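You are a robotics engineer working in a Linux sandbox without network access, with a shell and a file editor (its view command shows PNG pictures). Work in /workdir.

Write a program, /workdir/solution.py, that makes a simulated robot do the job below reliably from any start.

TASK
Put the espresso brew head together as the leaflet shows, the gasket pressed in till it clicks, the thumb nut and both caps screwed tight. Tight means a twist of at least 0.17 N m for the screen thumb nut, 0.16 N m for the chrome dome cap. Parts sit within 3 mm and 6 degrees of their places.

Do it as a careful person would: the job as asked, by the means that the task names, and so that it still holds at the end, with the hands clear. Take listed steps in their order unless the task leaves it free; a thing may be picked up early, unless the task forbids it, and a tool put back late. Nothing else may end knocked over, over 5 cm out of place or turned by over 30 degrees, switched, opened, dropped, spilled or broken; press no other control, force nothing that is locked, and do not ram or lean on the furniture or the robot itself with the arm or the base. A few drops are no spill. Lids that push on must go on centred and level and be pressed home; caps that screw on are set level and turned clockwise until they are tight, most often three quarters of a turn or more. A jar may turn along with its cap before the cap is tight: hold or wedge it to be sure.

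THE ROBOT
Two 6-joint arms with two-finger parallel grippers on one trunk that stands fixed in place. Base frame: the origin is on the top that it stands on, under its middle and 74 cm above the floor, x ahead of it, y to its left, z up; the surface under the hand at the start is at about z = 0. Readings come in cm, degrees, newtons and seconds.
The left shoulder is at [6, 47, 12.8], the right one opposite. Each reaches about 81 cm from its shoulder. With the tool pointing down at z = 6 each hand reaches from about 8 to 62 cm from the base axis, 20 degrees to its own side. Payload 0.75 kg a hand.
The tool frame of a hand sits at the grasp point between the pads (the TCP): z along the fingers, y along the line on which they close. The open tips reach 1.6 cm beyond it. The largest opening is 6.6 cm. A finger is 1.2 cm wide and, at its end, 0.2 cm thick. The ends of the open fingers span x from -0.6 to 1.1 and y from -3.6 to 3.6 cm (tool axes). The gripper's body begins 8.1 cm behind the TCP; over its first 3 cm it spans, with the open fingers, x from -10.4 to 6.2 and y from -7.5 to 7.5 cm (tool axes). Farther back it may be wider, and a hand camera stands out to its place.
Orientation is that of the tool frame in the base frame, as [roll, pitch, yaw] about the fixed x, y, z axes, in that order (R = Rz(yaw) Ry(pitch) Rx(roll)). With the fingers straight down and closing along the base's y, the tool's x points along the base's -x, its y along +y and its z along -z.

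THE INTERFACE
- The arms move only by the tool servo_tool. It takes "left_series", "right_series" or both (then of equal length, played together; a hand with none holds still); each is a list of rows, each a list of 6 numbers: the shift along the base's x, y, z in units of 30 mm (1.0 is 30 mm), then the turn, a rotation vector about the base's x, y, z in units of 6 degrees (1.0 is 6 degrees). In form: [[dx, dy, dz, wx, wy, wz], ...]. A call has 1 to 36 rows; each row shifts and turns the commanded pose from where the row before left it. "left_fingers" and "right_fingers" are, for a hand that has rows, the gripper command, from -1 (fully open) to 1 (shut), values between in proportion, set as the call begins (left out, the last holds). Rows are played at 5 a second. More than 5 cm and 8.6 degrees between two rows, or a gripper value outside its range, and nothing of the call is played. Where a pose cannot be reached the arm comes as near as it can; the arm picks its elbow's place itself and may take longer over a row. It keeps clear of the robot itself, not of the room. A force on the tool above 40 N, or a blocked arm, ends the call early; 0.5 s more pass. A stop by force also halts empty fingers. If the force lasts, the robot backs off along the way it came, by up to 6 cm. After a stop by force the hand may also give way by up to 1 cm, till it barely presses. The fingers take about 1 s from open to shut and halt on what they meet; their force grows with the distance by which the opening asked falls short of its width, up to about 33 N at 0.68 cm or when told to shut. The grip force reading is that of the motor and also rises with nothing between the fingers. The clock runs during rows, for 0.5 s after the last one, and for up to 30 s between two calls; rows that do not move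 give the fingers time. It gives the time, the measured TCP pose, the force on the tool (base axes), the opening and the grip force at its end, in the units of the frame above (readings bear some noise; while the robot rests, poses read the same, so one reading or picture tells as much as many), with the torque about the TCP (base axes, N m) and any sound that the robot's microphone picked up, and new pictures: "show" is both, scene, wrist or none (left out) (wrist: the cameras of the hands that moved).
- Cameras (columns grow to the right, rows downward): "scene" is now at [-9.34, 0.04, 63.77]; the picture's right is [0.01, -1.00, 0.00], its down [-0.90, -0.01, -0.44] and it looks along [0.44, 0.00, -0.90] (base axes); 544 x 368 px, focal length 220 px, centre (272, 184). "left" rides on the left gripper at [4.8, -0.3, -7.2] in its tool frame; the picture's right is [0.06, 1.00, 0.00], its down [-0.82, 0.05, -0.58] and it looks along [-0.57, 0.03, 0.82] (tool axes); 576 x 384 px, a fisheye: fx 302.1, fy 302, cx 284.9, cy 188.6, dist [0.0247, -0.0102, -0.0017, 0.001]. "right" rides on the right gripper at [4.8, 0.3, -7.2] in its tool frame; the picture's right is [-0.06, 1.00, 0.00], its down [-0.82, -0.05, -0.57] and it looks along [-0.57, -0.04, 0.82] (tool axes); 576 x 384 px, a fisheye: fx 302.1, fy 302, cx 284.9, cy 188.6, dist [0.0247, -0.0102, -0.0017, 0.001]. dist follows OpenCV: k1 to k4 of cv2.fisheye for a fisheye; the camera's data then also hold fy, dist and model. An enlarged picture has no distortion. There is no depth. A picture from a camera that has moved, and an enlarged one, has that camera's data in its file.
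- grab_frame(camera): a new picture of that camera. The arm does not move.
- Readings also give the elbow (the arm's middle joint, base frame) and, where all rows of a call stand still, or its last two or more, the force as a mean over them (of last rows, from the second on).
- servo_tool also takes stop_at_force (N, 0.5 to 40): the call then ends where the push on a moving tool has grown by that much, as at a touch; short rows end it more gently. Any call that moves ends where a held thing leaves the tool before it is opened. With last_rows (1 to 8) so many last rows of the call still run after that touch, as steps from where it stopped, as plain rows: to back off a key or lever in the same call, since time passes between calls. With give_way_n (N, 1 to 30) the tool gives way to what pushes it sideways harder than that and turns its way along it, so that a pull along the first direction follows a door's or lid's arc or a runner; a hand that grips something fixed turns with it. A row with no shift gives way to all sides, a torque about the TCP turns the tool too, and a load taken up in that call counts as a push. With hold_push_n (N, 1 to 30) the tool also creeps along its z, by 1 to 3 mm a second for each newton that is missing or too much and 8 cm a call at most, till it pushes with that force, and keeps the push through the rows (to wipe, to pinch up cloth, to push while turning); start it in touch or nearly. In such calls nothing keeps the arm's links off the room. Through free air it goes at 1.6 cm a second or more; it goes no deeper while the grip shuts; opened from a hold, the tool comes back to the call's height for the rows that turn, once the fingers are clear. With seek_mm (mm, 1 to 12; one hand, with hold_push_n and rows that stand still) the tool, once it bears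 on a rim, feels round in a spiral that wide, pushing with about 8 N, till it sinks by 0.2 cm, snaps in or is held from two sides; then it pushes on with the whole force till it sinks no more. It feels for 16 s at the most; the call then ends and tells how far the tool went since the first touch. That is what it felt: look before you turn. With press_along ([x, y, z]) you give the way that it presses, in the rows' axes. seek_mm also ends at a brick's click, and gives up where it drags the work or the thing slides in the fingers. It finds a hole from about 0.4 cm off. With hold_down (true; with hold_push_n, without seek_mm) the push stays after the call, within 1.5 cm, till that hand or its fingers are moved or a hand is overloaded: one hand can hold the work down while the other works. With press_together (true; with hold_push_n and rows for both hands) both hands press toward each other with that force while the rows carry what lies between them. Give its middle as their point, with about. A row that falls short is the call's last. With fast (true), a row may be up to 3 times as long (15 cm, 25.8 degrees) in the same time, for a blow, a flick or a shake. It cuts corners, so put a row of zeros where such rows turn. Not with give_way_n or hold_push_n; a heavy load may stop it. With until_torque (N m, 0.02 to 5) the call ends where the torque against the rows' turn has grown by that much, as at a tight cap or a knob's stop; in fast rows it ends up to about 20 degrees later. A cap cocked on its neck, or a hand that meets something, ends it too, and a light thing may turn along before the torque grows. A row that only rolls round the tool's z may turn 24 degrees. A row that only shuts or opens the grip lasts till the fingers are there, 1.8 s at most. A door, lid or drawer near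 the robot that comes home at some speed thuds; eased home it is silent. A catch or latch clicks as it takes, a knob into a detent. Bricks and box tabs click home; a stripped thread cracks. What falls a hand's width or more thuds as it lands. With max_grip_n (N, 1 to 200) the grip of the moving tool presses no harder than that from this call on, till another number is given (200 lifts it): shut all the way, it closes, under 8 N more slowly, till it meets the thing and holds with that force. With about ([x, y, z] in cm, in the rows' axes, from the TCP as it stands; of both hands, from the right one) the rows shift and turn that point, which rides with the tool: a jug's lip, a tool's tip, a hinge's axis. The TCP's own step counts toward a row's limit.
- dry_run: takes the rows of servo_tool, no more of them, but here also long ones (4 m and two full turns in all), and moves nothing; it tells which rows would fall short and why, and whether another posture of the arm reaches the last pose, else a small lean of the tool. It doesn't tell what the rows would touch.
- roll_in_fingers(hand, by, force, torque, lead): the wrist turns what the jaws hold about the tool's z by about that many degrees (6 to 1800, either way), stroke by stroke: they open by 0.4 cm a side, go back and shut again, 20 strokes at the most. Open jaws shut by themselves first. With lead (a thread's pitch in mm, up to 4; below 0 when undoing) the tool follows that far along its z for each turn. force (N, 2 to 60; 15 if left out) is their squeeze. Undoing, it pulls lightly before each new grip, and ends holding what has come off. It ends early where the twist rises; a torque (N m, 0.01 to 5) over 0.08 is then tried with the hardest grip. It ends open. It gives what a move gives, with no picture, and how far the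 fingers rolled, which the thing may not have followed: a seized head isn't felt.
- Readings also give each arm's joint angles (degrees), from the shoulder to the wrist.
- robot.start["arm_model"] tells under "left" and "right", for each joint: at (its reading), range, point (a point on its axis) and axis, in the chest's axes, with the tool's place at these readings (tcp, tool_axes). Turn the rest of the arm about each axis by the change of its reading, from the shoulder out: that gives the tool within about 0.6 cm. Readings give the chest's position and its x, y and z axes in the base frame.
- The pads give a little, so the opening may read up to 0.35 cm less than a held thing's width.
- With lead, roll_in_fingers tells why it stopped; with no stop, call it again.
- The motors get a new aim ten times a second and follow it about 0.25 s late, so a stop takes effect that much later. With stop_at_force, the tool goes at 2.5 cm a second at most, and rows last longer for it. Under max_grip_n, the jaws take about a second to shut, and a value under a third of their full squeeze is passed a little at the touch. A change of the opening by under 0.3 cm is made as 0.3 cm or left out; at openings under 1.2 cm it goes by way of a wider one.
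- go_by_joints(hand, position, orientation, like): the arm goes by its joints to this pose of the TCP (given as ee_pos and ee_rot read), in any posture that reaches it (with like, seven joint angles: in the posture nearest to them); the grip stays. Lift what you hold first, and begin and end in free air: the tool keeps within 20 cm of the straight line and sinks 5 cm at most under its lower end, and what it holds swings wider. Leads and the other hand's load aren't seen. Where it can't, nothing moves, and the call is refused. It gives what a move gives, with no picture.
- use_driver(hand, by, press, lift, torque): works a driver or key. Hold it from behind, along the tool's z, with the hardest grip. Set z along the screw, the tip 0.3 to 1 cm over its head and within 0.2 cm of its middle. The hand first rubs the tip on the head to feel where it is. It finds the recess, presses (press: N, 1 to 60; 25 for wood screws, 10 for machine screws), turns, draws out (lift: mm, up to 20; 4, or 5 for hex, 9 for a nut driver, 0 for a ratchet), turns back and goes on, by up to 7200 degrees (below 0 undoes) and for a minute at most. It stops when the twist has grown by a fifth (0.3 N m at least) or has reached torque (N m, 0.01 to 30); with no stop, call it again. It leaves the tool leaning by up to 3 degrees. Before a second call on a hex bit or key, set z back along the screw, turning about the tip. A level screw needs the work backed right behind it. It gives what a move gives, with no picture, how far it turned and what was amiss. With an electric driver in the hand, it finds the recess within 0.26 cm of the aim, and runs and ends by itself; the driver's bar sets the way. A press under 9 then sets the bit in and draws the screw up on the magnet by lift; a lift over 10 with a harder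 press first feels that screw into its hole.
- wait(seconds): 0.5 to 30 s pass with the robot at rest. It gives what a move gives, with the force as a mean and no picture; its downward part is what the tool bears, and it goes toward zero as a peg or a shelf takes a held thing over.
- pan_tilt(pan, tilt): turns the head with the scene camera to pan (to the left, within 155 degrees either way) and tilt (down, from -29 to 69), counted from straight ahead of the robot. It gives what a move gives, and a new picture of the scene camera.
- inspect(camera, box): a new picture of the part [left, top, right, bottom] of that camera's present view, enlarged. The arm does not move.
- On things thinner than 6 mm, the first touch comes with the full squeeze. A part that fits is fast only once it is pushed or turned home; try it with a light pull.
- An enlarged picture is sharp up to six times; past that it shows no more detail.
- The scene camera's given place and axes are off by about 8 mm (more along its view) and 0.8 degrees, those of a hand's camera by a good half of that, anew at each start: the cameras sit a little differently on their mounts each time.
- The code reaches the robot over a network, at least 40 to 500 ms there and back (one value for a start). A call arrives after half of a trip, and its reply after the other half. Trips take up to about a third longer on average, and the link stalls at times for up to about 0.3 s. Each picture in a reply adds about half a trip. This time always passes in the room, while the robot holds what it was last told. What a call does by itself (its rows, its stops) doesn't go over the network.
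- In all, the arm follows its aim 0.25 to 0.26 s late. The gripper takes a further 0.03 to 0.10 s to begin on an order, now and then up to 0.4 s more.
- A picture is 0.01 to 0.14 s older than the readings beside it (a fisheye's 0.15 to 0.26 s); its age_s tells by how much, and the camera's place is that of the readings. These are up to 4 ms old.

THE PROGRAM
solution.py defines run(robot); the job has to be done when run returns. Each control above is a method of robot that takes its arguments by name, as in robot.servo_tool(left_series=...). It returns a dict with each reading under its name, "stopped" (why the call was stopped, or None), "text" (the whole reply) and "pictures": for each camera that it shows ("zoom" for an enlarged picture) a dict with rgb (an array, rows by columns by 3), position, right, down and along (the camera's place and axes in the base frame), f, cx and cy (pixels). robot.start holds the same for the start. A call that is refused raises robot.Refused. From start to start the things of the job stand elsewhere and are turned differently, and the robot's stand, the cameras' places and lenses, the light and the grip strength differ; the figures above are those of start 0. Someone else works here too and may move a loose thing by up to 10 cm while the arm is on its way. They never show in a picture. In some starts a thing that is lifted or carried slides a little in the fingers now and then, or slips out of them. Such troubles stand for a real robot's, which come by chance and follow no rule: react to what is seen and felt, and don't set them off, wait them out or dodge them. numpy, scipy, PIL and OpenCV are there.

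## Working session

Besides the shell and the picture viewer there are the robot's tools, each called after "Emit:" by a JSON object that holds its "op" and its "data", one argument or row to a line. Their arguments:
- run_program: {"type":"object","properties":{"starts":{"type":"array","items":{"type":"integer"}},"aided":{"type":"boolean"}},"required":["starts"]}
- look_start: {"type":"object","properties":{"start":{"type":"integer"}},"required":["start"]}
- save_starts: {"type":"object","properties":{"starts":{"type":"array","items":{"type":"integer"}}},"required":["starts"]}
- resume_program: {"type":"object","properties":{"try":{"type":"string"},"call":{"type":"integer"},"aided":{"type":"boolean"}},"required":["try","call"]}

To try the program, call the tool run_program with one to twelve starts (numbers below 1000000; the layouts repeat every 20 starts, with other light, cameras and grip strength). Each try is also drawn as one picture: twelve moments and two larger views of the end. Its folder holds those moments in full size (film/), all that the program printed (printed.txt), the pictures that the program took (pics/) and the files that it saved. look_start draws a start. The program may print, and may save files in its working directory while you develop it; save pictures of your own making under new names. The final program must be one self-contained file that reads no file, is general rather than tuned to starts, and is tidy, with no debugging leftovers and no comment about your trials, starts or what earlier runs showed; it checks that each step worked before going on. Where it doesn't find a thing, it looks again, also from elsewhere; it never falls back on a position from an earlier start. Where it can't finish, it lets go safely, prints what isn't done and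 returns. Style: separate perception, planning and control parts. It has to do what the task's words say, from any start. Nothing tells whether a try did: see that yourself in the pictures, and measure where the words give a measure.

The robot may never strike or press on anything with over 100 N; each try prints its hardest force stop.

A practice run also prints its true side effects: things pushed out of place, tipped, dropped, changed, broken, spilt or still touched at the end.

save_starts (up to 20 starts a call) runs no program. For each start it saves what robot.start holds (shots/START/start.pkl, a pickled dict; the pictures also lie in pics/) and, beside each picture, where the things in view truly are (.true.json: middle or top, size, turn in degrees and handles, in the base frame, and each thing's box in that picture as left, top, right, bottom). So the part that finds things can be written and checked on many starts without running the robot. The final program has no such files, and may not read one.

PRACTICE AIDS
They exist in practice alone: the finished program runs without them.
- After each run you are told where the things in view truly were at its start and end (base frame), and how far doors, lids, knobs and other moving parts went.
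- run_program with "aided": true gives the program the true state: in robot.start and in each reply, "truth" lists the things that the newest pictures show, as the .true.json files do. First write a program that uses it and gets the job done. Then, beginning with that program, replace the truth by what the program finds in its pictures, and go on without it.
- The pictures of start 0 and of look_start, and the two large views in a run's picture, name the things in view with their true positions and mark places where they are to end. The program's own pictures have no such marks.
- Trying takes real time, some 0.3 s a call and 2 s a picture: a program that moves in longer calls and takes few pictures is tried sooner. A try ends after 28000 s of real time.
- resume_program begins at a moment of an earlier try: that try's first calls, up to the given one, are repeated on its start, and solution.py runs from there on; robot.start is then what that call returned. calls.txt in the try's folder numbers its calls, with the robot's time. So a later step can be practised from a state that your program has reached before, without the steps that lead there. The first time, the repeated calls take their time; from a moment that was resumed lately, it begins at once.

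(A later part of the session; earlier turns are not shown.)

```bash
cd /workdir && cat src/a_geometry.py src/b_things.py src/h_control.py
```

```text
"""Puts the espresso brew head together with two arms and their hand cameras.

Lengths are in cm, angles in degrees, poses are 4 x 4 matrices. The file runs from the general
to the particular: geometry, the things, perception, the arm model, planning, control, the job.
"""
import heapq
from contextlib import suppress
from dataclasses import dataclass, replace
from functools import cache
from itertools import chain, islice

import cv2
import numpy as np
from numpy.linalg import inv, norm
from scipy.optimize import least_squares, linear_sum_assignment
from scipy.spatial.transform import Rotation

# ======================================================================================
# Geometry
# ======================================================================================

UP = np.array([0.0, 0.0, 1.0])


def unit(v):
    return v / np.maximum(norm(v, axis=-1, keepdims=True), 1e-9)


def turn(vector):
    """The rotation matrix of a rotation vector."""
    return cv2.Rodrigues(np.radians(np.asarray(vector, float)))[0]


def turn_of(matrix):
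    """The rotation vector of a rotation matrix."""
    return Rotation.from_matrix(matrix).as_rotvec(degrees=True)


def pose(position=(0, 0, 0), rotation=np.eye(3)):
    result = np.eye(4)
    result[:3, :3], result[:3, 3] = rotation, position
    return result


def pivot(point, vector):
    """The motion that turns about a point by a rotation vector."""
    rotation = turn(vector)
    return pose(point - rotation @ point, rotation)


def carry(frame, points):
    """Points given in a frame, expressed in that frame's parent."""
    return np.asarray(points, float) @ frame[:3, :3].T + frame[:3, 3]


def step_between(start, end):
    """The shift and the rotation vector that lead from one pose to another."""
    return np.r_[end[:3, 3] - start[:3, 3], turn_of(end[:3, :3] @ start[:3, :3].T)]


def stepped(start, step):
    return pose(start[:3, 3] + step[:3], turn(step[3:]) @ start[:3, :3])


def raised(frame, height):
    return pose(UP * height) @ frame


def flat(v):
    return np.multiply(v, [1, 1, 0])


def heading(v):
    return np.degrees(np.arctan2(v[1], v[0]))


def towards(degrees):
    return np.array([np.cos(np.radians(degrees)), np.sin(np.radians(degrees)), 0.0])


def standing(frame):
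    """A pose set level on the table."""
    return pose(flat(frame[:3, 3]), turn(UP * heading(frame[:3, 0])))


def wrap(degrees):
    return (degrees + 180.0) % 360.0 - 180.0


def angle_between(a, b):
    return np.degrees(np.arctan2(norm(np.cross(a, b)), np.dot(a, b)))


def turn_onto(a, b):
    """The smallest rotation vector that takes direction a to direction b."""
    return unit(np.cross(a, b)) * angle_between(a, b)


def fingers_down(yaw, lean=0.0):
    """Tool axes with the camera facing yaw and the fingers leaning that way from straight down."""
    return turn(UP * yaw) @ turn([0, -lean, 0]) @ np.diag([-1.0, 1.0, -1.0])


def box_corners(xs, ys, zs):
    return np.array([[x, y, z] for x in xs for y in ys for z in zs], float)


# ======================================================================================
# The things
# ======================================================================================


@dataclass(frozen=True)
class Shape:
    """A round thing that stands on z = 0."""
    drums: tuple    # (radius, bottom, top) of the cylinders that make up its outside
    rims: tuple     # (radius, height) of its sharp circles
    foot: tuple = ()        # those at its lower end
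    wire: float = 0.0       # the radius of the wire, if it is a coil
    ribbed: bool = False    # along its first cylinder

    @property
    def radius(self):
        return max(radius for radius, _, _ in self.drums)

    @property
    def height(self):
        return max([top for _, _, top in self.drums] + [z for _, z in self.rims])


# The body's frame lies on the table under the middle of its board, x from bowl to flange.
BOARD = np.array([11.95, 6.45, 1.58])   # half length, half width, height of the upper edge
BOWL, MIDDLE_PORT, END_PORT = (np.array([x, 0.0, 0.0]) for x in (-5.5, 2.2, 8.0))
NECK = ((1.2, 6.5, 7.17),)
NECK_RIMS = ((1.6, 6.38), (1.52, 6.5), (1.2, 7.17), (1.09, 7.3))
BODY = (
    (BOWL, Shape(((3.6, 4.4, 5.59),), ((3.6, 5.59), (3.53, 5.7), (2.93, 5.7), (2.84, 5.59)))),
    (BOWL, Shape(((0.3, 5.6, 8.1),), ())),
    (MIDDLE_PORT, Shape(NECK, NECK_RIMS + ((1.05, 7.3), (0.93, 7.17)))),
    (END_PORT, Shape(NECK, NECK_RIMS + ((0.83, 7.3), (0.73, 7.17)))),
)
BOARD_TOP = 1.8
# The lowest and highest corners of the trunk, the flange and the clamps.
BODY_BOXES = (((-5.5, -1.85, 0), (10.8, 1.85, 5.3)), ((10.5, -3.0, 0), (11.5, 3.0, 6.3)),
              ((4.3, -4.3, 0), (6.3, 4.3, 2.6)))
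HEAD_BLOCK = ((-9.1, -3.6, 0), (11.5, 3.6, 9))


def body_posts(fitted):
    """The bowl, the stud, the ports and the parts fitted to them, as (place, radius, top)."""
    return [(BOWL, 3.6, 5.7), (BOWL, 0.6, 8.1), (MIDDLE_PORT, 1.8, 7.3), (END_PORT, 1.8, 7.3),
            *((place, shape.radius, place[2] + shape.height) for place, shape in fitted)]


@dataclass(frozen=True)
class Kind:
    """A kind of part, and how it is gripped."""
    name: str
    colour: str
    shape: Shape
    width: float            # between the fingers
    depth: float            # of the fingertips under its top
    force: float            # N
    axis: tuple = (0.25, 0.0)   # where its axis passes the fingertips, in the tool's x and y
    reversible: bool = False    # the same either way up
    droop: float = 0.0          # the slope of its axis when it lies


DIFFUSER = Kind("brass diffuser", "brass", Shape(
    drums=((2.0, 0.12, 1.46),),
    rims=((2.0, 1.46), (1.9, 1.6), (0.435, 1.6), (0.355, 1.42)),
    foot=((2.0, 0.12), (1.9, 0.0), (0.435, 0.0))), 4.0, 0.9, 25)
SCREEN = Kind("shower screen", "steel", Shape(
    drums=((2.2, 0.05, 1.12),),
    rims=((2.2, 1.12), (2.165, 1.2), (0.375, 1.22)),
    foot=((2.2, 0.05), (2.05, 0.0))), 4.4, 0.7, 25)
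GASKET = Kind("group gasket", "red", Shape(
    drums=((2.8, 0.12, 1.36),),
    rims=((2.8, 1.36), (2.7, 1.5), (2.365, 1.48), (2.265, 1.37)),
    foot=((2.8, 0.12), (2.7, 0.0), (2.365, 0.02))), 0.55, 0.6, 12, (0.25, -2.53))
NUT = Kind("thumb nut", "brass", Shape(
    drums=((0.66, 0.05, 0.45), (1.19, 0.45, 1.32)),
    rims=((1.2, 1.32), (1.125, 1.4), (0.407, 1.4), (0.333, 1.32)),
    foot=((1.19, 0.47), (0.66, 0.04), (0.39, 0.0))), 2.4, 0.9, 25, (0.05, 0.0))
PIN = Kind("valve pin", "brass", Shape(
    drums=((0.9, 0.35, 1.6), (0.6, 1.6, 3.84)),
    rims=((0.9, 1.6), (0.6, 3.84), (0.45, 4.0)),
    foot=((0.9, 0.35), (0.65, 0.0))), 1.2, 1.2, 25, droop=0.14)
SPRING = Kind("valve spring", "steel", Shape(
    drums=((0.83, 0.17, 2.23),), rims=tuple((0.85, 0.4 * k) for k in range(7)), wire=0.07),
    1.75, 1.0, 15, reversible=True)
FILTER = Kind("jet filter", "blue", Shape(
    drums=((0.7, 0.1, 3.89),),
    rims=((0.7, 2.75), (0.7, 3.89), (0.6, 4.0)),
    foot=((0.7, 0.1), (0.6, 0.0))), 1.4, 1.1, 15)
CAP = Kind("dome cap", "steel", Shape(
    drums=((1.59, 0.1, 2.61), (1.4, 2.61, 3.1)),
    rims=((1.6, 2.61), (1.55, 2.73), (1.4, 3.1)),
    foot=((1.59, 0.1), (1.5, 0.0), (1.25, 0.0)), ribbed=True), 3.2, 1.8, 25, (0.05, 0.0))
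KINDS = (DIFFUSER, SCREEN, GASKET, NUT, PIN, SPRING, FILTER, CAP)


@dataclass(frozen=True, eq=False)
class Step:
    """A step of the leaflet. The heights are those of the part's foot."""
    text: str
    kind: Kind
    site: np.ndarray
    entry: float        # where it first has to fit
    let_go: float       # down to where the fingers take it
    seat: float         # where it ends
    close_fit: bool = False
    pressed: bool = False
    pitch: float = 0.0  # of its thread

    def foot(self, height):
        return self.site + UP * height


STEPS = (
    Step("diffuser on the stud", DIFFUSER, BOWL, 8.1, 5.3, 5.2, close_fit=True),
    Step("screen on the stud", SCREEN, BOWL, 6.9, 5.9, 5.8, close_fit=True),
    Step("gasket round the screen", GASKET, BOWL, 7.0, 6.45, 5.2, pressed=True),
    Step("thumb nut on the stud", NUT, BOWL, 8.1, 7.6, 7.0, pitch=0.1),
    Step("pin into the middle port", PIN, MIDDLE_PORT, 7.3, 5.1, 5.0),
    Step("spring over the pin", SPRING, MIDDLE_PORT, 9.0, 6.8, 6.6),
    Step("filter into the end port", FILTER, END_PORT, 7.3, 5.1, 5.0),
    Step("cap on the middle port", CAP, MIDDLE_PORT, 9.0, 7.1, 6.6, pitch=0.15),
    Step("cap on the end port", CAP, END_PORT, 9.0, 7.1, 6.6, pitch=0.15),
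)


# ======================================================================================
# Control: one arm with its gripper and camera
# ======================================================================================


WIDE_BOX = [90, 0, 480, 190]
ROW_UNITS = np.array([3, 3, 3, 6, 6, 6])
USUAL_POSTURE = [0, -27, 0, 105, 0, 104, 0]


class Trouble(Exception):
    """The job cannot go on."""


class Setback(Exception):
    """Something went wrong that another attempt may put right."""


class Lost(Setback):
    """A part has gone astray from the pose in which it was last known."""

    def __init__(self, kind, frame):
        super().__init__(f"the {kind.name} has gone astray")
        self.kind, self.frame = kind, frame


class Link:
    """The robot and its latest readings."""

    def __init__(self, robot):
        self.robot = robot
        self.readings = robot.start
        self.heard_click = False

    def call(self, name, **arguments):
        reply = getattr(self.robot, name)(**arguments)
        if "left_ee_pos" in reply:
            self.readings = reply
        self.heard_click |= any(sound in str(reply.get("heard")) for sound in ("click", "snap"))
        return reply


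def camera_pose(picture):
    axes = np.array([picture["right"], picture["down"], picture["along"]]).T
    return pose(picture["position"], Rotation.from_matrix(axes).as_matrix())


@dataclass
class Load:
    kind: Kind
    pose: np.ndarray    # in the tool's axes
    gap: float          # of the fingers as they took it
    posture: int = UPRIGHT      # in which it can be put down

    @property
    def rest(self):
        return resting(self.kind.shape, self.pose, self.posture)


class Hand:
    """Takes and gives true poses; the arm model turns them into and from the robot's readings."""

    def __init__(self, link, side):
        self.link, self.side = link, side
        self.command = self.reading
        self.load = None
        picture = link.readings["pictures"][side]
        self.lens = picture["f"], np.array([picture["cx"], picture["cy"]])
        self.model = ArmModel(side, inv(self.reading) @ camera_pose(picture))

    def read(self, name):
        return self.link.readings[f"{self.side}_{name}"]

    @property
    def reading(self):
        rotation = Rotation.from_euler("xyz", self.read("ee_rot"), degrees=True).as_matrix()
        return pose(self.read("ee_pos"), rotation)

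    @property
    def tool(self):
        return self.model.true_pose(self.reading)

    @property
    def camera(self):
        return self.model.camera(self.reading)

    @property
    def gap(self):
        return self.read("finger_gap")

    @property
    def push(self):
        """How hard the tool bears down, the joints' friction included."""
        return self.link.readings.get(f"{self.side}_mean force", self.read("contact_force"))[2]

    @property
    def twist(self):
        """The torque with which the wrist turns clockwise, its friction included."""
        return -np.dot(self.read("torque"), self.reading[:3, 2])

    def play(self, commands, pace=3.5, rest=1, **options):
        """Leads the commanded pose through these poses. Gives the last reply."""
        rows = []
        for command in commands:
            step = step_between(self.command, command)
            count = int(max(norm(step[:3]) / pace, norm(step[3:]) / 8)) + 1
            rows += [list(step / count / ROW_UNITS)] * count
            self.command = command
        rows += [[0.0] * 6] * rest
        for first in range(0, len(rows), 36):
            reply = self.link.call("servo_tool", **{f"{self.side}_series": rows[first:first + 36]}, **options)
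            if reply["stopped"] or "out of reach" in reply["text"]:
                self.command = self.reading
                break
        if self.load is not None and (self.gap < 0.6 * self.load.gap or "left the tool" in reply["text"]):
            load, self.load = self.load, None
            raise Lost(load.kind, self.tool @ load.pose)
        return reply

    def would_clear(self, poses):
        """Whether the arm would get through these poses, clear of the robot's own body."""
        poses = poses[::-(len(poses) // 36 + 1)][::-1]
        commands = [self.command] + [self.model.reading_for(tool) for tool in poses]
        rows = [list(step_between(a, b) / ROW_UNITS) for a, b in zip(commands, commands[1:])]
        text = self.link.call("dry_run", **{f"{self.side}_series": rows})["text"]
        return "would meet" not in text and "would fall short" not in text

    def swing_to(self, tool):
        """Goes to a pose by the joints, into the arm's usual posture."""
        angles = Rotation.from_matrix(tool[:3, :3]).as_euler("xyz", degrees=True)
        self.link.call("go_by_joints", hand=self.side, position=list(tool[:3, 3]),
                       orientation=list(angles), like=USUAL_POSTURE)
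        self.command = self.reading

    def follow(self, poses, **options):
        return self.play([self.model.reading_for(tool) for tool in poses], **options)

    def miss(self, goal):
        """The step that is still to go to a true pose."""
        return step_between(self.tool, goal)

    def nudge(self, step, **options):
        return self.play([stepped(self.command, step)], **options)

    def settle(self, goal, across, along):
        """Corrects the command till the tool is at the goal, within these distances if it can."""
        for _ in range(7):
            miss = self.miss(goal)
            if norm(miss[:2]) < across and abs(miss[2]) < along and norm(miss[3:]) < 1.5:
                return
            self.nudge(miss * [0.9, 0.9, 0.9, 0.4, 0.4, 0.4], pace=1.0)
        if norm(self.miss(goal)[:3]) > 0.4 + along:
            raise Setback("the arm does not get there")

    def approach(self, goal, across, along):
        """Goes to a pose near by with the present trail behind the command allowed for, and settles."""
        self.nudge(self.miss(goal) * [1, 1, 0.85, 1, 1, 1], pace=1.5)
        self.settle(goal, across, along)

    def step_down(self, goal, height):
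        """One step down that also steers toward the vertical through a pose."""
        return self.nudge(np.r_[0.6 * self.miss(goal)[:2], -height, 0, 0, 0], rest=3)

    def lower(self, goal, force=4.0):
        """Steps down to a pose, or till something bears the tool. Gives the height that is left."""
        self.step_down(goal, 0.1)
        free = self.push
        for _ in range(25):
            if self.miss(goal)[2] > -0.05:
                break
            self.step_down(goal, 0.35)
            if self.push - free > force:
                self.nudge(np.r_[UP * 0.2, 0, 0, 0])
                break
        return -self.miss(goal)[2]

    def rise(self, height):
        top = self.tool[2, 3] + height
        for _ in range(3):
            goal = raised(self.model.true_pose(self.command), top + 0.1 - self.tool[2, 3])
            self.follow([leaned_into_reach(self.model, goal, 0.5)], pace=1.5, rest=2)
            if self.tool[2, 3] > top - 0.6:
                break

    def seek(self):
        """Feels round for a hole under the load and pushes the load into it."""
        self.play([], rest=2, hold_push_n=4, seek_mm=3)
        self.command = self.reading

    def stroke(self, held, angle, torque, **options):
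        """Turns a gripped part clockwise, yielding sideways. Gives how far, and if it resisted."""
        start, first = self.command, self.reading
        count = int(np.ceil(angle / 7.9))
        reply = self.play([start @ about_axis(held, angle * k / count) for k in range(1, count + 1)],
                          until_torque=torque, give_way_n=2, **options)
        self.command = self.reading
        turned = -np.dot(turn_of(first[:3, :3].T @ self.reading[:3, :3]), held[:3, 2])
        return (turned + 45) % 360 - 45, bool(reply["stopped"])

    def tighten(self, held, angle, torque):
        """Turns a gripped part on by small steps, toward a torque. Gives the most that it held."""
        start, twists, most = (self.tool @ held)[:3, 3], [0.0], 0.0
        for count in range(min(16, int(angle / 3))):
            self.play([self.command @ about_axis(held, 3.0)], rest=3)
            twists.append(self.twist)
            slipping = norm(flat((self.tool @ held)[:3, 3] - start)) > 0.3
            # A single reading counts for less than two in a row.
            most = max(most, min(twists[-2:]), twists[-1] - 0.06)
            if most > torque or slipping or (count > 4 and max(twists) < 0.4 * torque):
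                break
        return most

    def holds(self, kind):
        return -0.33 < self.gap - kind.width < 0.25

    def let_go(self, rise=4.0, back=0.0):
        self.load = None
        self.set_gap(self.gap + 1.9)
        if back:
            self.nudge(np.r_[-back * self.tool[:3, 2], 0, 0, 0], pace=1.0)
        self.rise(rise)

    def set_gap(self, gap, force=200):
        order = float(np.clip(1 - 2 * gap / OPEN, -1, 1))
        return self.play([], rest=3, max_grip_n=force, **{f"{self.side}_fingers": order})

    def look(self, point=None, radius=None, masked=True):
        """A wide picture, or an enlarged one of this radius round a point."""
        box = WIDE_BOX
        if point is not None:
            seen = carry(inv(self.camera), point)
            focal, centre = self.lens
            middle = centre + focal * unit(seen[:2]) * np.radians(angle_between(seen, UP))
            half = np.clip(focal * np.arctan(radius / norm(seen)), 45, 190)
            middle = np.clip(middle, 10, [566, 374])
            box = [int(value) for value in np.clip([middle - half, middle + half], 0, [576, 384]).ravel()]
        view = View(self.link.call("inspect", camera=self.side, box=box)["pictures"]["zoom"])
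        return self.without_fingers(view) if masked else view

    def without_load(self, view):
        shape, held = self.load.kind.shape, self.load.pose
        rims = np.concatenate([round_edge(shape.radius, z)[::4, 0] for z in (0, shape.height)])
        view.cover(carry(inv(self.model.mount()) @ held, rims), margin=0.1)
        return view

    def without_fingers(self, view):
        for half in (-self.gap / 2, self.gap / 2):
            view.cover(carry(inv(self.model.mount()), finger_corners(half)), margin=0.06)
        return view
```

```bash
cd /workdir && cat devrun.py dev_solution.py tmp/inject_solution.py build.py ed.py; cat rep.py
```

```text
"""dev helpers used from solution.py during practice"""
import pickle,time,sys,traceback,numpy as np,functools,io,os
import sol
from sol import *
np.set_printoptions(precision=2,suppress=True,linewidth=220)
cv2.setNumThreads(1)
USUAL=('time_s','left_ee','right_ee','left_contact','right_contact','left_mean','right_mean','left_torque','right_torque','left_finger_gap','right_finger_gap','left_gripper','right_gripper','left_joint angles','right_joint angles','left_elbow','right_elbow','chest','left joints allow','right joints allow','head pan','truth','stops so far')
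class Logged:
    def __init__(s,robot,base=0): s._r=robot; s.start=robot.start; s.Refused=robot.Refused; s.log=[]; s.state=robot.start; s.tag=''; s.base=base; s.truth={}
    def __getattr__(s,name):
        f=getattr(s._r,name)
        def call(**k):
            r=f(**k)
            if 'left_ee_pos' in r: s.state=r
            fr=sys._getframe(2); st=[]
            while fr and len(st)<8:
                if fr.f_code.co_filename.endswith('sol.py'): st.append(fr.f_code.co_name)
                fr=fr.f_back
            if name=='inspect':
                os.makedirs('own',exist_ok=True); cv2.imwrite('own/%03d.png'%(s.n+1),r['pictures']['zoom']['rgb'][...,::-1],[cv2.IMWRITE_PNG_COMPRESSION,1])
            slim=dict(r,pictures={c:{a:b for a,b in p.items() if a!='rgb'} for c,p in (r.get('pictures') or {}).items()})
            s.log.append(dict(n=s.n+1,name=name,tag=s.tag+' '+'<'.join(st),args=k,reply=slim,state={a:b for a,b in s.state.items() if a not in('pictures','truth','text')}))
            if name=='dry_run':
                if 'in reach' not in r['text'] and 0: print('   dry',s.n,'<'.join(st[:5]),r['text'][:130].split('short:')[-1])
            elif name!='inspect':
                odd=[x for x in r['text'].split('\n') if not x.startswith(USUAL) and 'torque grew' not in x]
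                if odd: print('   !! call',s.n,'<'.join(st[:4]),odd)
            return r
        return call
    @property
    def n(s): return s.base+len(s.log)
    def save(s): pickle.dump(s.log,open('log.pkl','wb'))
    def true(s,kind,near):
        key={'brass diffuser':'diffuser','shower screen':'shower','group gasket':'gasket','thumb nut':'nut','valve pin':'pin','valve spring':'spring','jet filter':'filter','dome cap':'cap','body':'body'}[getattr(kind,'name',kind)]
        for l in s.log[::-1][:3]:
            c=[t for t in l['reply'].get('truth',[]) if key in t['name']]
            if c:
                t=min(c,key=lambda t:norm(np.array(t['centre'][:2])-near[:2])); return f"T{t['centre'][:2]} z{t['foot_top_z']} tilt{t['tilt']}"+(f" yaw{t['yaw']}" if key=='body' or t['tilt']>5 else '')
        return ''
class P(pickle.Pickler):
    def persistent_id(s,o):
        if isinstance(o,Kind): return ('k',o.name)
        if isinstance(o,Shape):
            for k in KINDS:
                if k.shape is o: return ('s',k.name)
        if isinstance(o,Logged): return ('r','')
class U(pickle.Unpickler):
    robot=None
    def persistent_load(s,p):
        if p[0]=='r': return s.robot
        k=[k for k in KINDS if k.name==p[1]][0]; return k if p[0]=='k' else k.shape
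def checkpoint(shop,name):
    r=shop.link.robot; rd=shop.link.readings; shop.link.readings={a:b for a,b in rd.items() if a!='pictures'}
    P(open(f'ck_{name}.pkl','wb')).dump((shop,r.n)); shop.link.readings=rd
    print('== CK',name,'call',r.n,'t',rd['time_s'],'cpu %.0f'%time.process_time())
def restore(robot,path):
    u=U(open(path,'rb')); u.robot=robot; shop,n=u.load()
    shop.link.__dict__.setdefault('heard_click',bool(getattr(shop.link,'sounds',0) and len(shop.fitted)>2)); shop.__dict__.setdefault('astray',{}); shop.__dict__.setdefault('missed',[])
    if robot is not None:
        robot.base=n
        if 'left_ee_pos' in robot.start: shop.link.readings=robot.start
    return shop
last={}
def wrap_(owner,name,after,before=None):
    f=getattr(owner,name)
    @functools.wraps(f)
    def g(*a,**k):
        if before: before(*a,**k)
        try: out=f(*a,**k)
        except Setback as e:
            print('   setback in',name,':',e)
            raise
        if after: after(out,*a,**k)
        return out
    setattr(owner,name,g)
def instrument(r):
    def m(): return '%.2f'%last['fit'].matches[0] if last.get('fit') else '-'
    def m3(kind): return '%.2f'%max(f.matches[0] for f in last['fits'][-(1 if kind.shape.wire else 3):])
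    for n in('fit_part','fit_load'): wrap_(sol,n,lambda out,*a,**k:last.update(fit=out,fits=last.get('fits',[])[-2:]+[out]))
    fits=[]
    wrap_(sol,'fit_body',lambda out,*a,**k:fits.append(out))
    wrap_(sol,'refind_body',lambda out,*a,**k:last.update(body=max(fits[-3:],key=lambda f:sum(f.matches))))
    W,A,H=Workshop,Assembler,Hand
    wrap_(W,'see_part',lambda o,w,h,kind,place,reach:print('  %d part'%r.n,m3(kind),o,r.true(kind,place)))
    def ld(o,w,h,fresh=False):
        if h.load is None: print('  %d load LOST gap'%r.n,h.gap); return
        p=h.load.pose; print('  %d load'%r.n,m(),'gap',h.gap,'top',carry(p,UP*h.load.kind.shape.height),'axis',np.degrees(p[:2,2]).round(1),'foot',(h.tool@p)[:3,3],r.true(h.load.kind,h.tool[:3,3]))
    wrap_(W,'see_load',ld)
    def bd(o,w,h):
        f=last['body']; b=o[0] if isinstance(o,tuple) else o
        print('  %d body'%r.n,*(('NONE',np.round(f.matches,2),[int(c) for c in f.counts]) if b is None else (np.round(f.matches,2),[int(c) for c in f.counts],b[:3,3],'yaw %.1f'%heading(b[:3,0]),'tilt %.1f'%angle_between(b[:3,2],UP))),r.true('body',w.body[:3,3]))
    wrap_(W,'see_body',bd)
    wrap_(W,'see_on_body',lambda o,w,h,kind,body,foot,*a:print('  %d onbody'%r.n,m(),None if o is None else carry(inv(body),o[:3,3])-foot,'at %.2f'%foot[2],'' if o is None else 'tilt %.1f'%angle_between(o[:3,2],body[:3,2]),r.true(kind,carry(body,foot))))
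    wrap_(W,'search',None,lambda w,kind,near:print('  %d SEARCH'%r.n,kind.name,near))
    wrap_(A,'take',None,lambda a,h,g:print(' %d take'%r.n,h.side,g.kind.name,g.place,'RELAY' if g.fitter else '','twist %.0f lean %d cost %.1f'%(wrap(g.yaw-heading(g.place-SHOULDERS[h.side])),g.lean,g.cost)))
    wrap_(A,'put_down',lambda o,a,h,*x:print(' %d PUT DOWN'%r.n,h.side,h.tool[:3,3]))
    wrap_(H,'lower',lambda o,h,goal,*a,**k:print('  %d lowered left %.2f'%(r.n,o),'miss',h.miss(goal)[:2],'push %.1f'%h.push))
    wrap_(H,'stroke',lambda o,h,held,angle,t,**k:print('  %d stroke %d/%d'%(r.n,o[0],angle),h.side,o[1],'twist %.2f'%h.twist,'F',h.read('contact_force'),'gap',h.gap))
    def tg(o,h,held,angle,t):
        tw=[]
        for l in r.log[::-1]:
            if 'play<tighten' not in l['tag']: break
            tw.append(l['reply'][h.side+'_torque'][2])
        print('  %d tighten %.2f'%(r.n,o),'target %.2f'%t,tw[::-1],'gap',h.gap)
    wrap_(H,'tighten',tg)
    wrap_(H,'seek',lambda o,h:print('  %d SEEK'%r.n,(h.tool@h.load.pose)[:3,3]))
    def pr(o,a,h,step):
        print('  %d pressed'%r.n,[(l['reply'].get(h.side+'_mean force'),l['reply']['heard']) for l in r.log if l['reply'].get('heard') and 'press' in l['tag']])
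    wrap_(A,'press',pr)
    def fr(kind,f): return 'None' if f is None else '%s tilt %.0f yaw %.0f'%(middle_of(kind.shape,f),angle_between(f[:3,2],UP),heading(f[:3,2]))
    wrap_(W,'suspects',lambda o,w,kind,near,whole_table:print('  %d suspects'%r.n,whole_table,o[:,:2].round(0).tolist()))
    wrap_(W,'examine',lambda o,w,kind,point:print('  %d examine'%r.n,point.mean(0),'%.2f'%o[0],fr(kind,o[1]),r.true(kind,point.mean(0)),'cpu %.0f'%time.process_time()))
    wrap_(W,'track_down',lambda o,w,kind:print('  %d TRACKED'%r.n,kind.name,fr(kind,o)))
    wrap_(W,'see_stray',lambda o,w,h,kind,f,reach:print('  %d stray'%r.n,m(),fr(kind,o),r.true(kind,f[:3,3])))
    wrap_(A,'grab',lambda o,a,h,g:print(' %d grabbed'%r.n,o,'gap',h.gap),lambda a,h,g:print(' %d grab'%r.n,h.side,g.kind.name,'cost %.1f width %.1f -> posture %d'%(g.cost,g.width,g.posture),'stance',stance_of(h.side,g.tool()),'cpu %.0f'%time.process_time()))
    def start(a,step): r.tag=str(STEPS.index(step)); checkpoint(a.shop,r.tag); print('STEP',r.tag,step.text)
    wrap_(A,'do',None,start)
def inject(r,chance,steps=range(9),mode=None):
    """test of the recovery: opens the fingers somewhere on the way"""
    rng=np.random.default_rng(int(abs(r.start['left_ee_pos'][0]*1000+r.start['right_ee_pos'][1]*7000))); seen=set(); old=Assembler.hover
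    def hover(a,hand,step):
        k=STEPS.index(step); shop=a.shop
        if k in seen: return old(a,hand,step)
        seen.add(k)
        if k not in steps or rng.uniform()>chance: return old(a,hand,step)
        how=mode or rng.choice(['way']*6+['hover'])
        if how=='way':
            yaws=plan_on_body(hand.model,shop.room(),step,hand.load.pose)
            if not yaws: return old(a,hand,step)
            goal=leaned_into_reach(hand.model,holding(hand.load.pose,carry(shop.body,step.foot(max(step.entry+2.3,10.6))),yaws[0][1]))
            way=shop.way_to(hand,goal); n=max(1,int(len(way)*rng.uniform(0.0,1.0)))
            hand.follow(way[:n],rest=0); rest=way[n:n+2]
        else: old(a,hand,step); rest=[]
        load,hand.load=hand.load,None; at=hand.tool@load.pose
        hand.follow(rest,rest=4,**{hand.side+'_fingers':-1.0}); hand.set_gap(0,15)
        r.wait(seconds=2)
        print(' %d INJECT'%r.n,how,step.kind.name,at[:3,3])
        raise Lost(load.kind,at)
    Assembler.hover=hover
def main(robot,resume=None,step=0,stop=99,prepare=None,drops=None):
    r=Logged(robot); instrument(r)
    if drops: inject(r,*drops)
    try:
        if resume is None and stop==99: return sol.run(r)
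        if resume is None: shop=Workshop(r); shop.survey()
        else: shop=restore(r,f'/workdir/runs/{resume}/ck_{step}.pkl')
        a=Assembler(shop)
        if prepare: prepare(r,shop,a)
        for s in STEPS[step:stop]: a.do(s)
        shop.park(); print('dev done')
    except Exception:
        print('CRASH',traceback.format_exc())
    finally:
        r.save(); print(' '*2600+'\n'+'calls',r.n,'pics',sum(l['name']=='inspect' for l in r.log),'cpu %.0f'%time.process_time())
import sys; sys.path.insert(0,'/workdir')
import devrun
def run(robot): devrun.main(robot)
import sys; sys.path.insert(0,'/workdir')
import devrun
def run(robot): devrun.main(robot,drops=(0.7,))
import glob,sys
def build(out='/workdir/sol.py',extra=''):
    s=''.join(open(f).read() for f in sorted(glob.glob('/workdir/src/[a-z]_*.py')))
    open(out,'w').write(s+extra)
if __name__=='__main__': build()
def sub(f,a,b):
    f=[x for x in __import__('glob').glob('/workdir/src/*.py') if x.split('/')[-1].startswith(f+'_')][0] if len(f)==1 else f
    s=open(f).read(); assert s.count(a)==1,(f,a,s.count(a)); open(f,'w').write(s.replace(a,b))
def between(f,a,b,new):
    f=[x for x in __import__('glob').glob('/workdir/src/*.py') if x.split('/')[-1].startswith(f+'_')][0] if len(f)==1 else f
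    s=open(f).read(); assert s.count(a)==1,(f,a,s.count(a)); i=s.index(a); j=s.index(b,i) if b else len(s); open(f,'w').write(s[:i]+new+s[j:])
import sys,glob,re
pat=re.compile(r'^(?!  \d+ (part|load|body|onbody|lowered|stroke|pressed|tighten)| \d+ take|== CK|STEP|calls|\s*$)|SETBACK|RELAY|NONE|None|LOST')
for d in sorted(sum((glob.glob(f'runs/{a.replace("_","_start") if "_" in a else a+"_*"}') for a in sys.argv[1:]),[])):
    L=open(d+'/printed.txt').read().split('\n'); print('##',d[5:],' '.join(re.search(r'tighten (\S+)',l)[1] for l in L if ' tighten ' in l and '!!' not in l), '| lowered',' '.join(re.search(r'left (\S+)',l)[1] for l in L if 'lowered' in l))
    k=0;st=''
    for l in L:
        if l.startswith('STEP'): st=l.split()[1]
        if pat.search(l) and not l.startswith('The brew'):
            k+=1
            if k<=14: print(' ',st,re.sub(r'\s+',' ',l).replace('; the commanded pose is now the measured one','')[:150])
    if k>14: print('  ...',k)
```

```bash
cd /workdir && cat src/c_edges.py src/f_arm.py
```

```text
# ======================================================================================
# Perception: laying models over pictures
# ======================================================================================


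class View:
    """An enlarged, undistorted picture. Its methods take points in the camera's own axes."""

    def __init__(self, picture):
        self.image = cv2.GaussianBlur(picture["rgb"].astype(np.float32), (0, 0), 0.7)
        self.focal = picture["f"]
        self.centre = np.array([picture["cx"], picture["cy"]]) - 0.5
        self.free = np.ones(self.image.shape[:2], np.uint8)     # 0 where the hand is in the way
        self.free[[0, -1]] = self.free[:, [0, -1]] = 0

    def pixels(self, points):
        return points[..., :2] / np.maximum(points[..., 2:], 0.05) * self.focal + self.centre

    def rays(self, pixels):
        slopes = (np.asarray(pixels, float) - self.centre) / self.focal
        return np.concatenate([slopes, np.ones_like(slopes[..., :1])], axis=-1)

    def sample(self, pixels, layer=None):
        layer = self.image if layer is None else layer
        grid = pixels.astype(np.float32).reshape(len(pixels), -1, 2)
        values = cv2.remap(layer, grid, None, cv2.INTER_LINEAR, borderMode=cv2.BORDER_REPLICATE)
        return values.reshape(pixels.shape[:-1] + layer.shape[2:])

    def shows(self, pixels):
        return self.sample(pixels, self.free) > 0

    def cover(self, corners, margin=0.0):
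        """Marks the picture as blocked behind a convex solid, grown by a margin."""
        corners = (corners[:, None] + box_corners(*[(-margin, margin)] * 3)).reshape(-1, 3)
        hull = cv2.convexHull(np.clip(self.pixels(corners), -3e4, 3e4).astype(np.int32))
        cv2.fillConvexPoly(self.free, hull, 0)


# An outline is an N x 3 x 3 array: for each sample its point, the edge's direction there and
# the direction out of the material.

def straight_edge(start, end, outward, count):
    points = np.linspace(start, end, count)
    directions = unit(np.subtract(end, start)), np.asarray(outward, float)
    return np.stack([points, *(np.broadcast_to(d, points.shape) for d in directions)], axis=1)


def round_edge(radius, height):
    angles = np.linspace(0, 2 * np.pi, int(24 + 20 * radius), endpoint=False)
    outward = np.c_[np.cos(angles), np.sin(angles), 0 * angles]
    return np.stack([radius * outward + UP * height, np.cross(UP, outward), outward], axis=1)


def shifted(outline, shift):
    return outline + np.outer([1, 0, 0], shift)


def behind_drums(points, eye, drums, margin=-0.03):
    """Which points an eye cannot see for the upright cylinders of a shape."""
    hidden = np.zeros(len(points), bool)
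    ray = eye - points
    climb = np.where(np.abs(ray[:, 2]) < 1e-6, 1e-6, ray[:, 2])
    nearest = -(points[:, :2] * ray[:, :2]).sum(1) / np.maximum((ray[:, :2] ** 2).sum(1), 1e-9)
    for radius, bottom, top in drums:
        ends = (np.array([[bottom - margin], [top + margin]]) - points[:, 2]) / climb
        along = np.clip(nearest, *np.maximum(np.sort(ends, axis=0), 0))
        passes = norm(points[:, :2] + along[:, None] * ray[:, :2], axis=1) < radius + margin
        hidden |= passes & (ends.max(0) > 0)
    return hidden


def coil_outline(shape, eye):
    """A coil's silhouette, inside and out; the edges between its turns are too alike to be used."""
    radius, bottom, top = shape.drums[0]
    rings = np.concatenate([round_edge(radius - shape.wire, z)
                            for z in np.linspace(bottom + shape.wire, top - shape.wire, 9)])
    core, along = rings[:, 0], rings[:, 1]
    across = unit(np.cross(along, eye - core))
    outline = np.concatenate([np.stack([core + shape.wire * side, along, side], axis=1)
                              for side in (across, -across)])
    beside = outline[:, 0] + 0.04 * outline[:, 2]
    passes = norm(np.cross(core - beside[:, None], unit(beside - eye)[:, None]), axis=-1).min(1)
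    return outline[passes > shape.wire + 0.02]


def round_outline(shape, eye):
    """The rims and flanks of a round thing that an eye sees."""
    if shape.wire:
        return coil_outline(shape, eye)
    edges = [round_edge(*rim) for rim in shape.rims + shape.foot]
    for radius, bottom, top in shape.drums:
        if norm(eye[:2]) > 1.3 * radius:
            spread = np.degrees(np.arccos(radius / norm(eye[:2])))
            count = 2 + int(8 * (top - bottom) * norm(unit(eye)[:2]))
            for side in (towards(heading(eye) - spread), towards(heading(eye) + spread)):
                edges.append(straight_edge(radius * side + UP * (bottom + 0.1),
                                           radius * side + UP * (top - 0.1), side, count))
    outline = np.concatenate(edges) if edges else np.zeros((0, 3, 3))
    return outline[~behind_drums(outline[:, 0], eye, shape.drums)]


def board_outline(eye):
    """The board's silhouette against the table."""
    edges = []
    for axis, sign in ((0, -1), (0, 1), (1, -1), (1, 1)):
        outward, along = np.eye(3)[axis] * sign, np.eye(3)[1 - axis] * (BOARD[1 - axis] - 0.5)
        middle = outward * BOARD[axis] + UP * (0.08 if eye @ outward > BOARD[axis] else BOARD[2])
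        edges.append(straight_edge(middle - along, middle + along, outward, 40))
    return np.concatenate(edges)


def unhidden(outline, eye, things):
    """What an eye sees of an outline past round things, given as (place, shape)."""
    for place, shape in things:
        outline = outline[~behind_drums(outline[:, 0] - place, eye - place, shape.drums)]
    return outline


def body_outline(eye, fitted=()):
    """The edges of the bowl, the ports and the parts fitted to them, given as (place, shape)."""
    things = [*BODY, *fitted]
    edges = [shifted(round_outline(replace(shape, foot=()), eye - place), place)
             for place, shape in things if not shape.wire]
    return unhidden(np.concatenate(edges), eye, things)


# A finger tapers toward its tip. Each of its faces: place at the tip, slope per cm back.
OPEN, TIP_Z = 6.6, 1.6
FINGER_FAR, FINGER_NEAR = (-0.21, -0.342), (0.78, 0.209)
FINGER_INNER, FINGER_OUTER = (0.0, 0.091), (0.197, 0.415)


def finger_point(x_face, y_face, back, half_gap):
    y = abs(half_gap) + y_face[0] + y_face[1] * back
    return np.array([x_face[0] + x_face[1] * back, np.copysign(y, half_gap), TIP_Z - back])


def finger_corners(half_gap, length=5.5):
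    return np.array([finger_point(x_face, y_face, back, half_gap) for back in (0, length)
                     for x_face in (FINGER_FAR, FINGER_NEAR)
                     for y_face in (FINGER_INNER, FINGER_OUTER)])


def finger_outline(gap):
    """The silhouette of the open fingers' ends in their hand's camera, in tool axes."""
    edges = []
    for half in (-gap / 2, gap / 2):
        for faces, outward in (((FINGER_FAR, FINGER_INNER), (-1, -half / gap, 0)),
                               ((FINGER_NEAR, FINGER_OUTER), (1, half / gap, 0))):
            edges.append(straight_edge(finger_point(*faces, 0.2, half),
                                       finger_point(*faces, 2.2, half), outward, 20))
        ends = [finger_point(face, FINGER_INNER, 0, half) for face in (FINGER_FAR, FINGER_NEAR)]
        edges.append(straight_edge(*np.linspace(*ends, 11)[[1, -2]], UP, 12))
    return np.concatenate(edges)


def woodiness(rgb):
    return np.clip((rgb[..., 0] - rgb[..., 1]) / (rgb[..., 0] + rgb[..., 1] + 20), -0.08, 0.1) * 300


def blackness(rgb):
    return -np.clip(rgb[..., 1], 25, 70)


def project(view, frame, outline):
    """The pixels of an outline's points and its outward normals in the picture."""
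    pixels = view.pixels(carry(frame, outline[:, 0]))
    along, outward = (view.pixels(carry(frame, outline[:, 0] + 0.01 * outline[:, k])) - pixels
                      for k in (1, 2))
    normals = unit(np.c_[along[:, 1], -along[:, 0]])
    return pixels, normals * np.where((normals * outward).sum(1) < 0, -1, 1)[:, None]


def find_edges(view, pixels, normals, reach, trait=None):
    """How far along each normal the picture has an edge, and where one was found at all.

    With a trait, only a step from much of it to little of it counts; else any change of colour.
    """
    pitch = max(0.5, reach / 25)
    steps = np.arange(-np.ceil(reach / pitch) - 3, np.ceil(reach / pitch) + 4) * pitch
    line = pixels[:, None] + steps[:, None] * normals[:, None]
    colours = view.sample(line)
    if trait is None:
        strength = norm(colours[:, 4:] - colours[:, :-4], axis=-1)
    else:
        strength = trait(colours[:, :-4]) - trait(colours[:, 4:])
    free = view.shows(line)
    strength *= free[:, 4:] & free[:, :-4]
    steps = steps[2:-2]
    weighted = strength * np.exp(-0.5 * (steps / reach) ** 2)
    summits = (strength[:, 1:-1] >= strength[:, 2:]) & (strength[:, 1:-1] >= strength[:, :-2])
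    best = (weighted[:, 1:-1] * summits).argmax(1) + 1
    before, peak, after = (strength[np.arange(len(best)), best + k] for k in (-1, 0, 1))
    found = (peak > 12) & (peak >= before) & (peak >= after) & (before > 0) & (after > 0)
    nudge = 0.5 * (before - after) / np.minimum(before - 2 * peak + after, -1e-6)
    return steps[best] + pitch * np.clip(nudge, -0.5, 0.5), found


@dataclass
class Fit:
    frame: np.ndarray           # the model's pose in the camera's axes
    information: np.ndarray     # of a step (shift, turn) of the model in its own axes
    matches: list               # per outline: the share of its visible points that met an edge
    counts: list                # per outline: how many of its points are in view


def fit_outlines(view, guess, outlines, reaches, spread, start=None):
    """Moves a model till its outlines lie on the picture's edges.

    outlines(eye, reach) lists (outline, trait); spread says how far the guess may be off in
    each of the model's six directions; reaches are the widths of the search, in pixels.
    """
    frame = guess if start is None else start
    prior = np.diag(1.0 / np.square(spread))
    for reach in reaches:
        points, normals, targets, sights = [], [], [], []
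        for outline, trait in outlines(inv(frame)[:3, 3], reach):
            outline = outline[carry(frame, outline[:, 0])[:, 2] > 2.0]
            if len(outline) == 0:
                sights.append((0, 0))
                continue
            pixels, normal = project(view, frame, outline)
            offsets, found = find_edges(view, pixels, normal, reach, trait)
            found &= view.shows(pixels) | (reach > 10)
            sights.append((found.sum(), view.shows(pixels).sum()))
            points.append(outline[found, 0])
            normals.append(normal[found])
            targets.append((pixels + offsets[:, None] * normal)[found])
        points, normals, targets = (np.concatenate(a + [np.zeros((0, n))])
                                    for a, n in ((points, 3), (normals, 2), (targets, 2)))
        noise = max(reach / 4, 0.6)
        for _ in range(4):
            seen = carry(frame, points)
            misses = ((view.pixels(seen) - targets) * normals).sum(1)
            slope = np.c_[normals, -(normals * seen[:, :2]).sum(1) / seen[:, 2]]
            slope = (slope * view.focal / seen[:, 2:]) @ frame[:3, :3]
            jacobian = np.c_[slope, np.radians(np.cross(points, slope))]
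            weights = 0.2 / (noise ** 2 + misses ** 2)      # neighbours' errors go together
            information = (jacobian.T * weights) @ jacobian
            off = step_between(np.eye(4), inv(guess) @ frame)
            step = -np.linalg.solve(information + prior, jacobian.T @ (weights * misses) + prior @ off)
            frame = frame @ stepped(np.eye(4), step)
    close = np.split(np.abs(misses) < max(1.2, reach / 2), np.cumsum([n for n, _ in sights])[:-1])
    return Fit(frame, information, [c.sum() / max(n, 1) for c, (_, n) in zip(close, sights)],
               [n for _, n in sights])


class Grain:
    """The way that the edges run in a window of a picture, and how marked they are."""

    def __init__(self, view, low, high, blur, striped=False):
        self.view, self.corner = view, np.floor(low - 4 * blur)
        extent = np.minimum(high - low + 8 * blur, 1200).astype(int)
        window = self.corner + np.stack(np.meshgrid(*map(np.arange, extent)), -1)
        smooth = cv2.GaussianBlur(view.sample(window), (0, 0), blur)
        across, down = (cv2.Sobel(smooth, cv2.CV_32F, 1 - k, k) * blur / 8 for k in (0, 1))
        self.layer = np.dstack([(across ** 2 - down ** 2).sum(-1), 2 * (across * down).sum(-1)])
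        if striped:
            self.layer = cv2.GaussianBlur(self.layer, (0, 0), 3 * blur)
        self.layer *= (view.shows(window) / (norm(self.layer, axis=-1) + 25))[..., None]

    def along(self, frame, outline, shifts):
        """For each shift in the picture, how well its edges run along an outline (-1 to 1)."""
        pixels, normals = project(self.view, frame, outline)
        doubled = np.c_[normals[:, 0] ** 2 - normals[:, 1] ** 2, 2 * normals[:, 0] * normals[:, 1]]
        found = self.view.sample(np.float32(pixels - self.corner) + np.float32(shifts[:, None]), self.layer)
        return found.reshape(len(shifts), -1) @ np.float32(doubled.ravel()) / len(pixels)


def square_grid(steps):
    return np.stack(np.meshgrid(steps, steps), -1).reshape(-1, 2)


def slide_into_place(view, frame, outline, reach):
    """Slides a model across the line of sight, by up to reach cm, to where edges run along it.

    Gives its new pose and the mean strength of the edges there (0 to 1).
    """
    size = view.focal / frame[2, 3]
    blur, reach = max(1.0, 0.03 * size), reach * size
    pixels = view.pixels(carry(frame, outline[:, 0]))
    shifts = square_grid(np.arange(-reach, reach, max(blur, reach / 30)))
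    scores = Grain(view, pixels.min(0) - reach, pixels.max(0) + reach, blur).along(frame, outline, shifts)
    return pose((*shifts[scores.argmax()] / size, 0)) @ frame, scores.max()


def silhouette(view, frame, drums):
    """The convex outline in the picture of a round thing's cylinders."""
    points = np.concatenate([round_edge(radius, z)[::3, 0] for radius, *ends in drums for z in ends])
    return cv2.convexHull(view.pixels(carry(frame, points)).astype(np.float32))


# ======================================================================================
# The arm model: reach, and the difference between the readings and where the hand truly is
# ======================================================================================

SHOULDERS = {"left": np.array([6.0, 47.0, 12.8]), "right": np.array([6.0, -47.0, 12.8])}
UPPER_ARM, FOREARM, HAND = 30.58, 30.0, 20.0


def skeleton(side, tool):
    """A point on each of the six joint axes, and the axes, for a pose of the tool."""
    shoulder, wrist = SHOULDERS[side], tool[:3, 3] - HAND * tool[:3, 2]
    span = norm(wrist - shoulder)
    across = unit(np.cross(UP, wrist - shoulder))
    cosine = (UPPER_ARM ** 2 + span ** 2 - FOREARM ** 2) / (2 * UPPER_ARM * span)
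    rise = np.degrees(np.arccos(np.clip(cosine, -1, 1)))
    elbow = shoulder + UPPER_ARM * turn(-rise * across) @ unit(wrist - shoulder)
    forearm = unit(wrist - elbow)
    axes = [UP, across, across, forearm, unit(np.cross(forearm, tool[:3, 2])), tool[:3, 2]]
    return np.array([shoulder, shoulder, elbow, wrist, wrist, wrist]), np.array(axes)


class ArmModel:
    """Offsets of the six joints, their sag under the arm's weight, and the camera's mount."""

    SPREAD = np.r_[[4.0] * 6, [0.8] * 4, [0.5] * 3]     # offsets, sags, the mount's turn

    def __init__(self, side, mount):
        self.side = side
        self.given_mount = mount
        self.tips_seen = inv(mount)[:3] @ [0, 0, TIP_Z, 1]
        self.errors = np.zeros(len(self.SPREAD))

    def mount(self, errors=None):
        """The camera in the tool's axes: turned as calibrated, placed as it sees the tips."""
        errors = self.errors if errors is None else errors
        rotation = turn(errors[10:]) @ self.given_mount[:3, :3]
        return pose(UP * TIP_Z - rotation @ self.tips_seen, rotation)

    def true_pose(self, reading, errors=None):
        errors = self.errors if errors is None else errors
        points, axes = skeleton(self.side, reading)
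        masses = np.array([points[3], points[3], reading[:3, 3], reading[:3, 3]])
        levers = (np.cross(masses - points[1:5], -UP) * axes[1:5]).sum(1) / [50, 30, 20, 20]
        angles = errors[:6] + np.r_[0, errors[6:10] * levers, 0]
        result = reading
        for point, axis, angle in zip(points[::-1], axes[::-1], angles[::-1]):
            result = pivot(point, axis * angle) @ result
        return result

    def reading_for(self, true):
        reading = true
        for _ in range(6):
            reading = stepped(reading, step_between(self.true_pose(reading), true))
        return reading

    def camera(self, reading, errors=None):
        return self.true_pose(reading, errors) @ self.mount(errors)


@dataclass
class Sighting:
    """The body as one hand's camera saw it."""
    model: ArmModel
    reading: np.ndarray
    fit: Fit


def calibrate(models, sightings, body):
    """Fits the arms' errors to all sightings of the body. Gives the body's pose."""
    count = len(ArmModel.SPREAD)
    floor = np.diag(np.square([0.04, 0.04, 0.04, 0.1, 0.1, 0.1]))
    weights = [np.linalg.cholesky(inv(inv(s.fit.information + 1e-3 * np.eye(6)) + floor)).T
               for s in sightings]

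    def unpack(values):
        errors = dict(zip(models, values[3:].reshape(-1, count)))
        return pose((*values[:2], 0), turn(UP * values[2])), errors

    def misses(values):
        frame, errors = unpack(values)
        result = [errors[model] / ArmModel.SPREAD for model in models]
        for sighting, weight in zip(sightings, weights):
            camera = sighting.model.camera(sighting.reading, errors[sighting.model])
            off = weight @ step_between(np.eye(4), inv(sighting.fit.frame) @ inv(camera) @ frame)
            result.append(off / (1 + off @ off / 30) ** 0.25)
        return np.concatenate(result)

    first = np.r_[body[:2, 3], heading(body[:3, 0]), np.ravel([model.errors for model in models])]
    body, errors = unpack(least_squares(misses, first, max_nfev=12, ftol=1e-3).x)
    for model in models:
        model.errors = errors[model]
    return body
```

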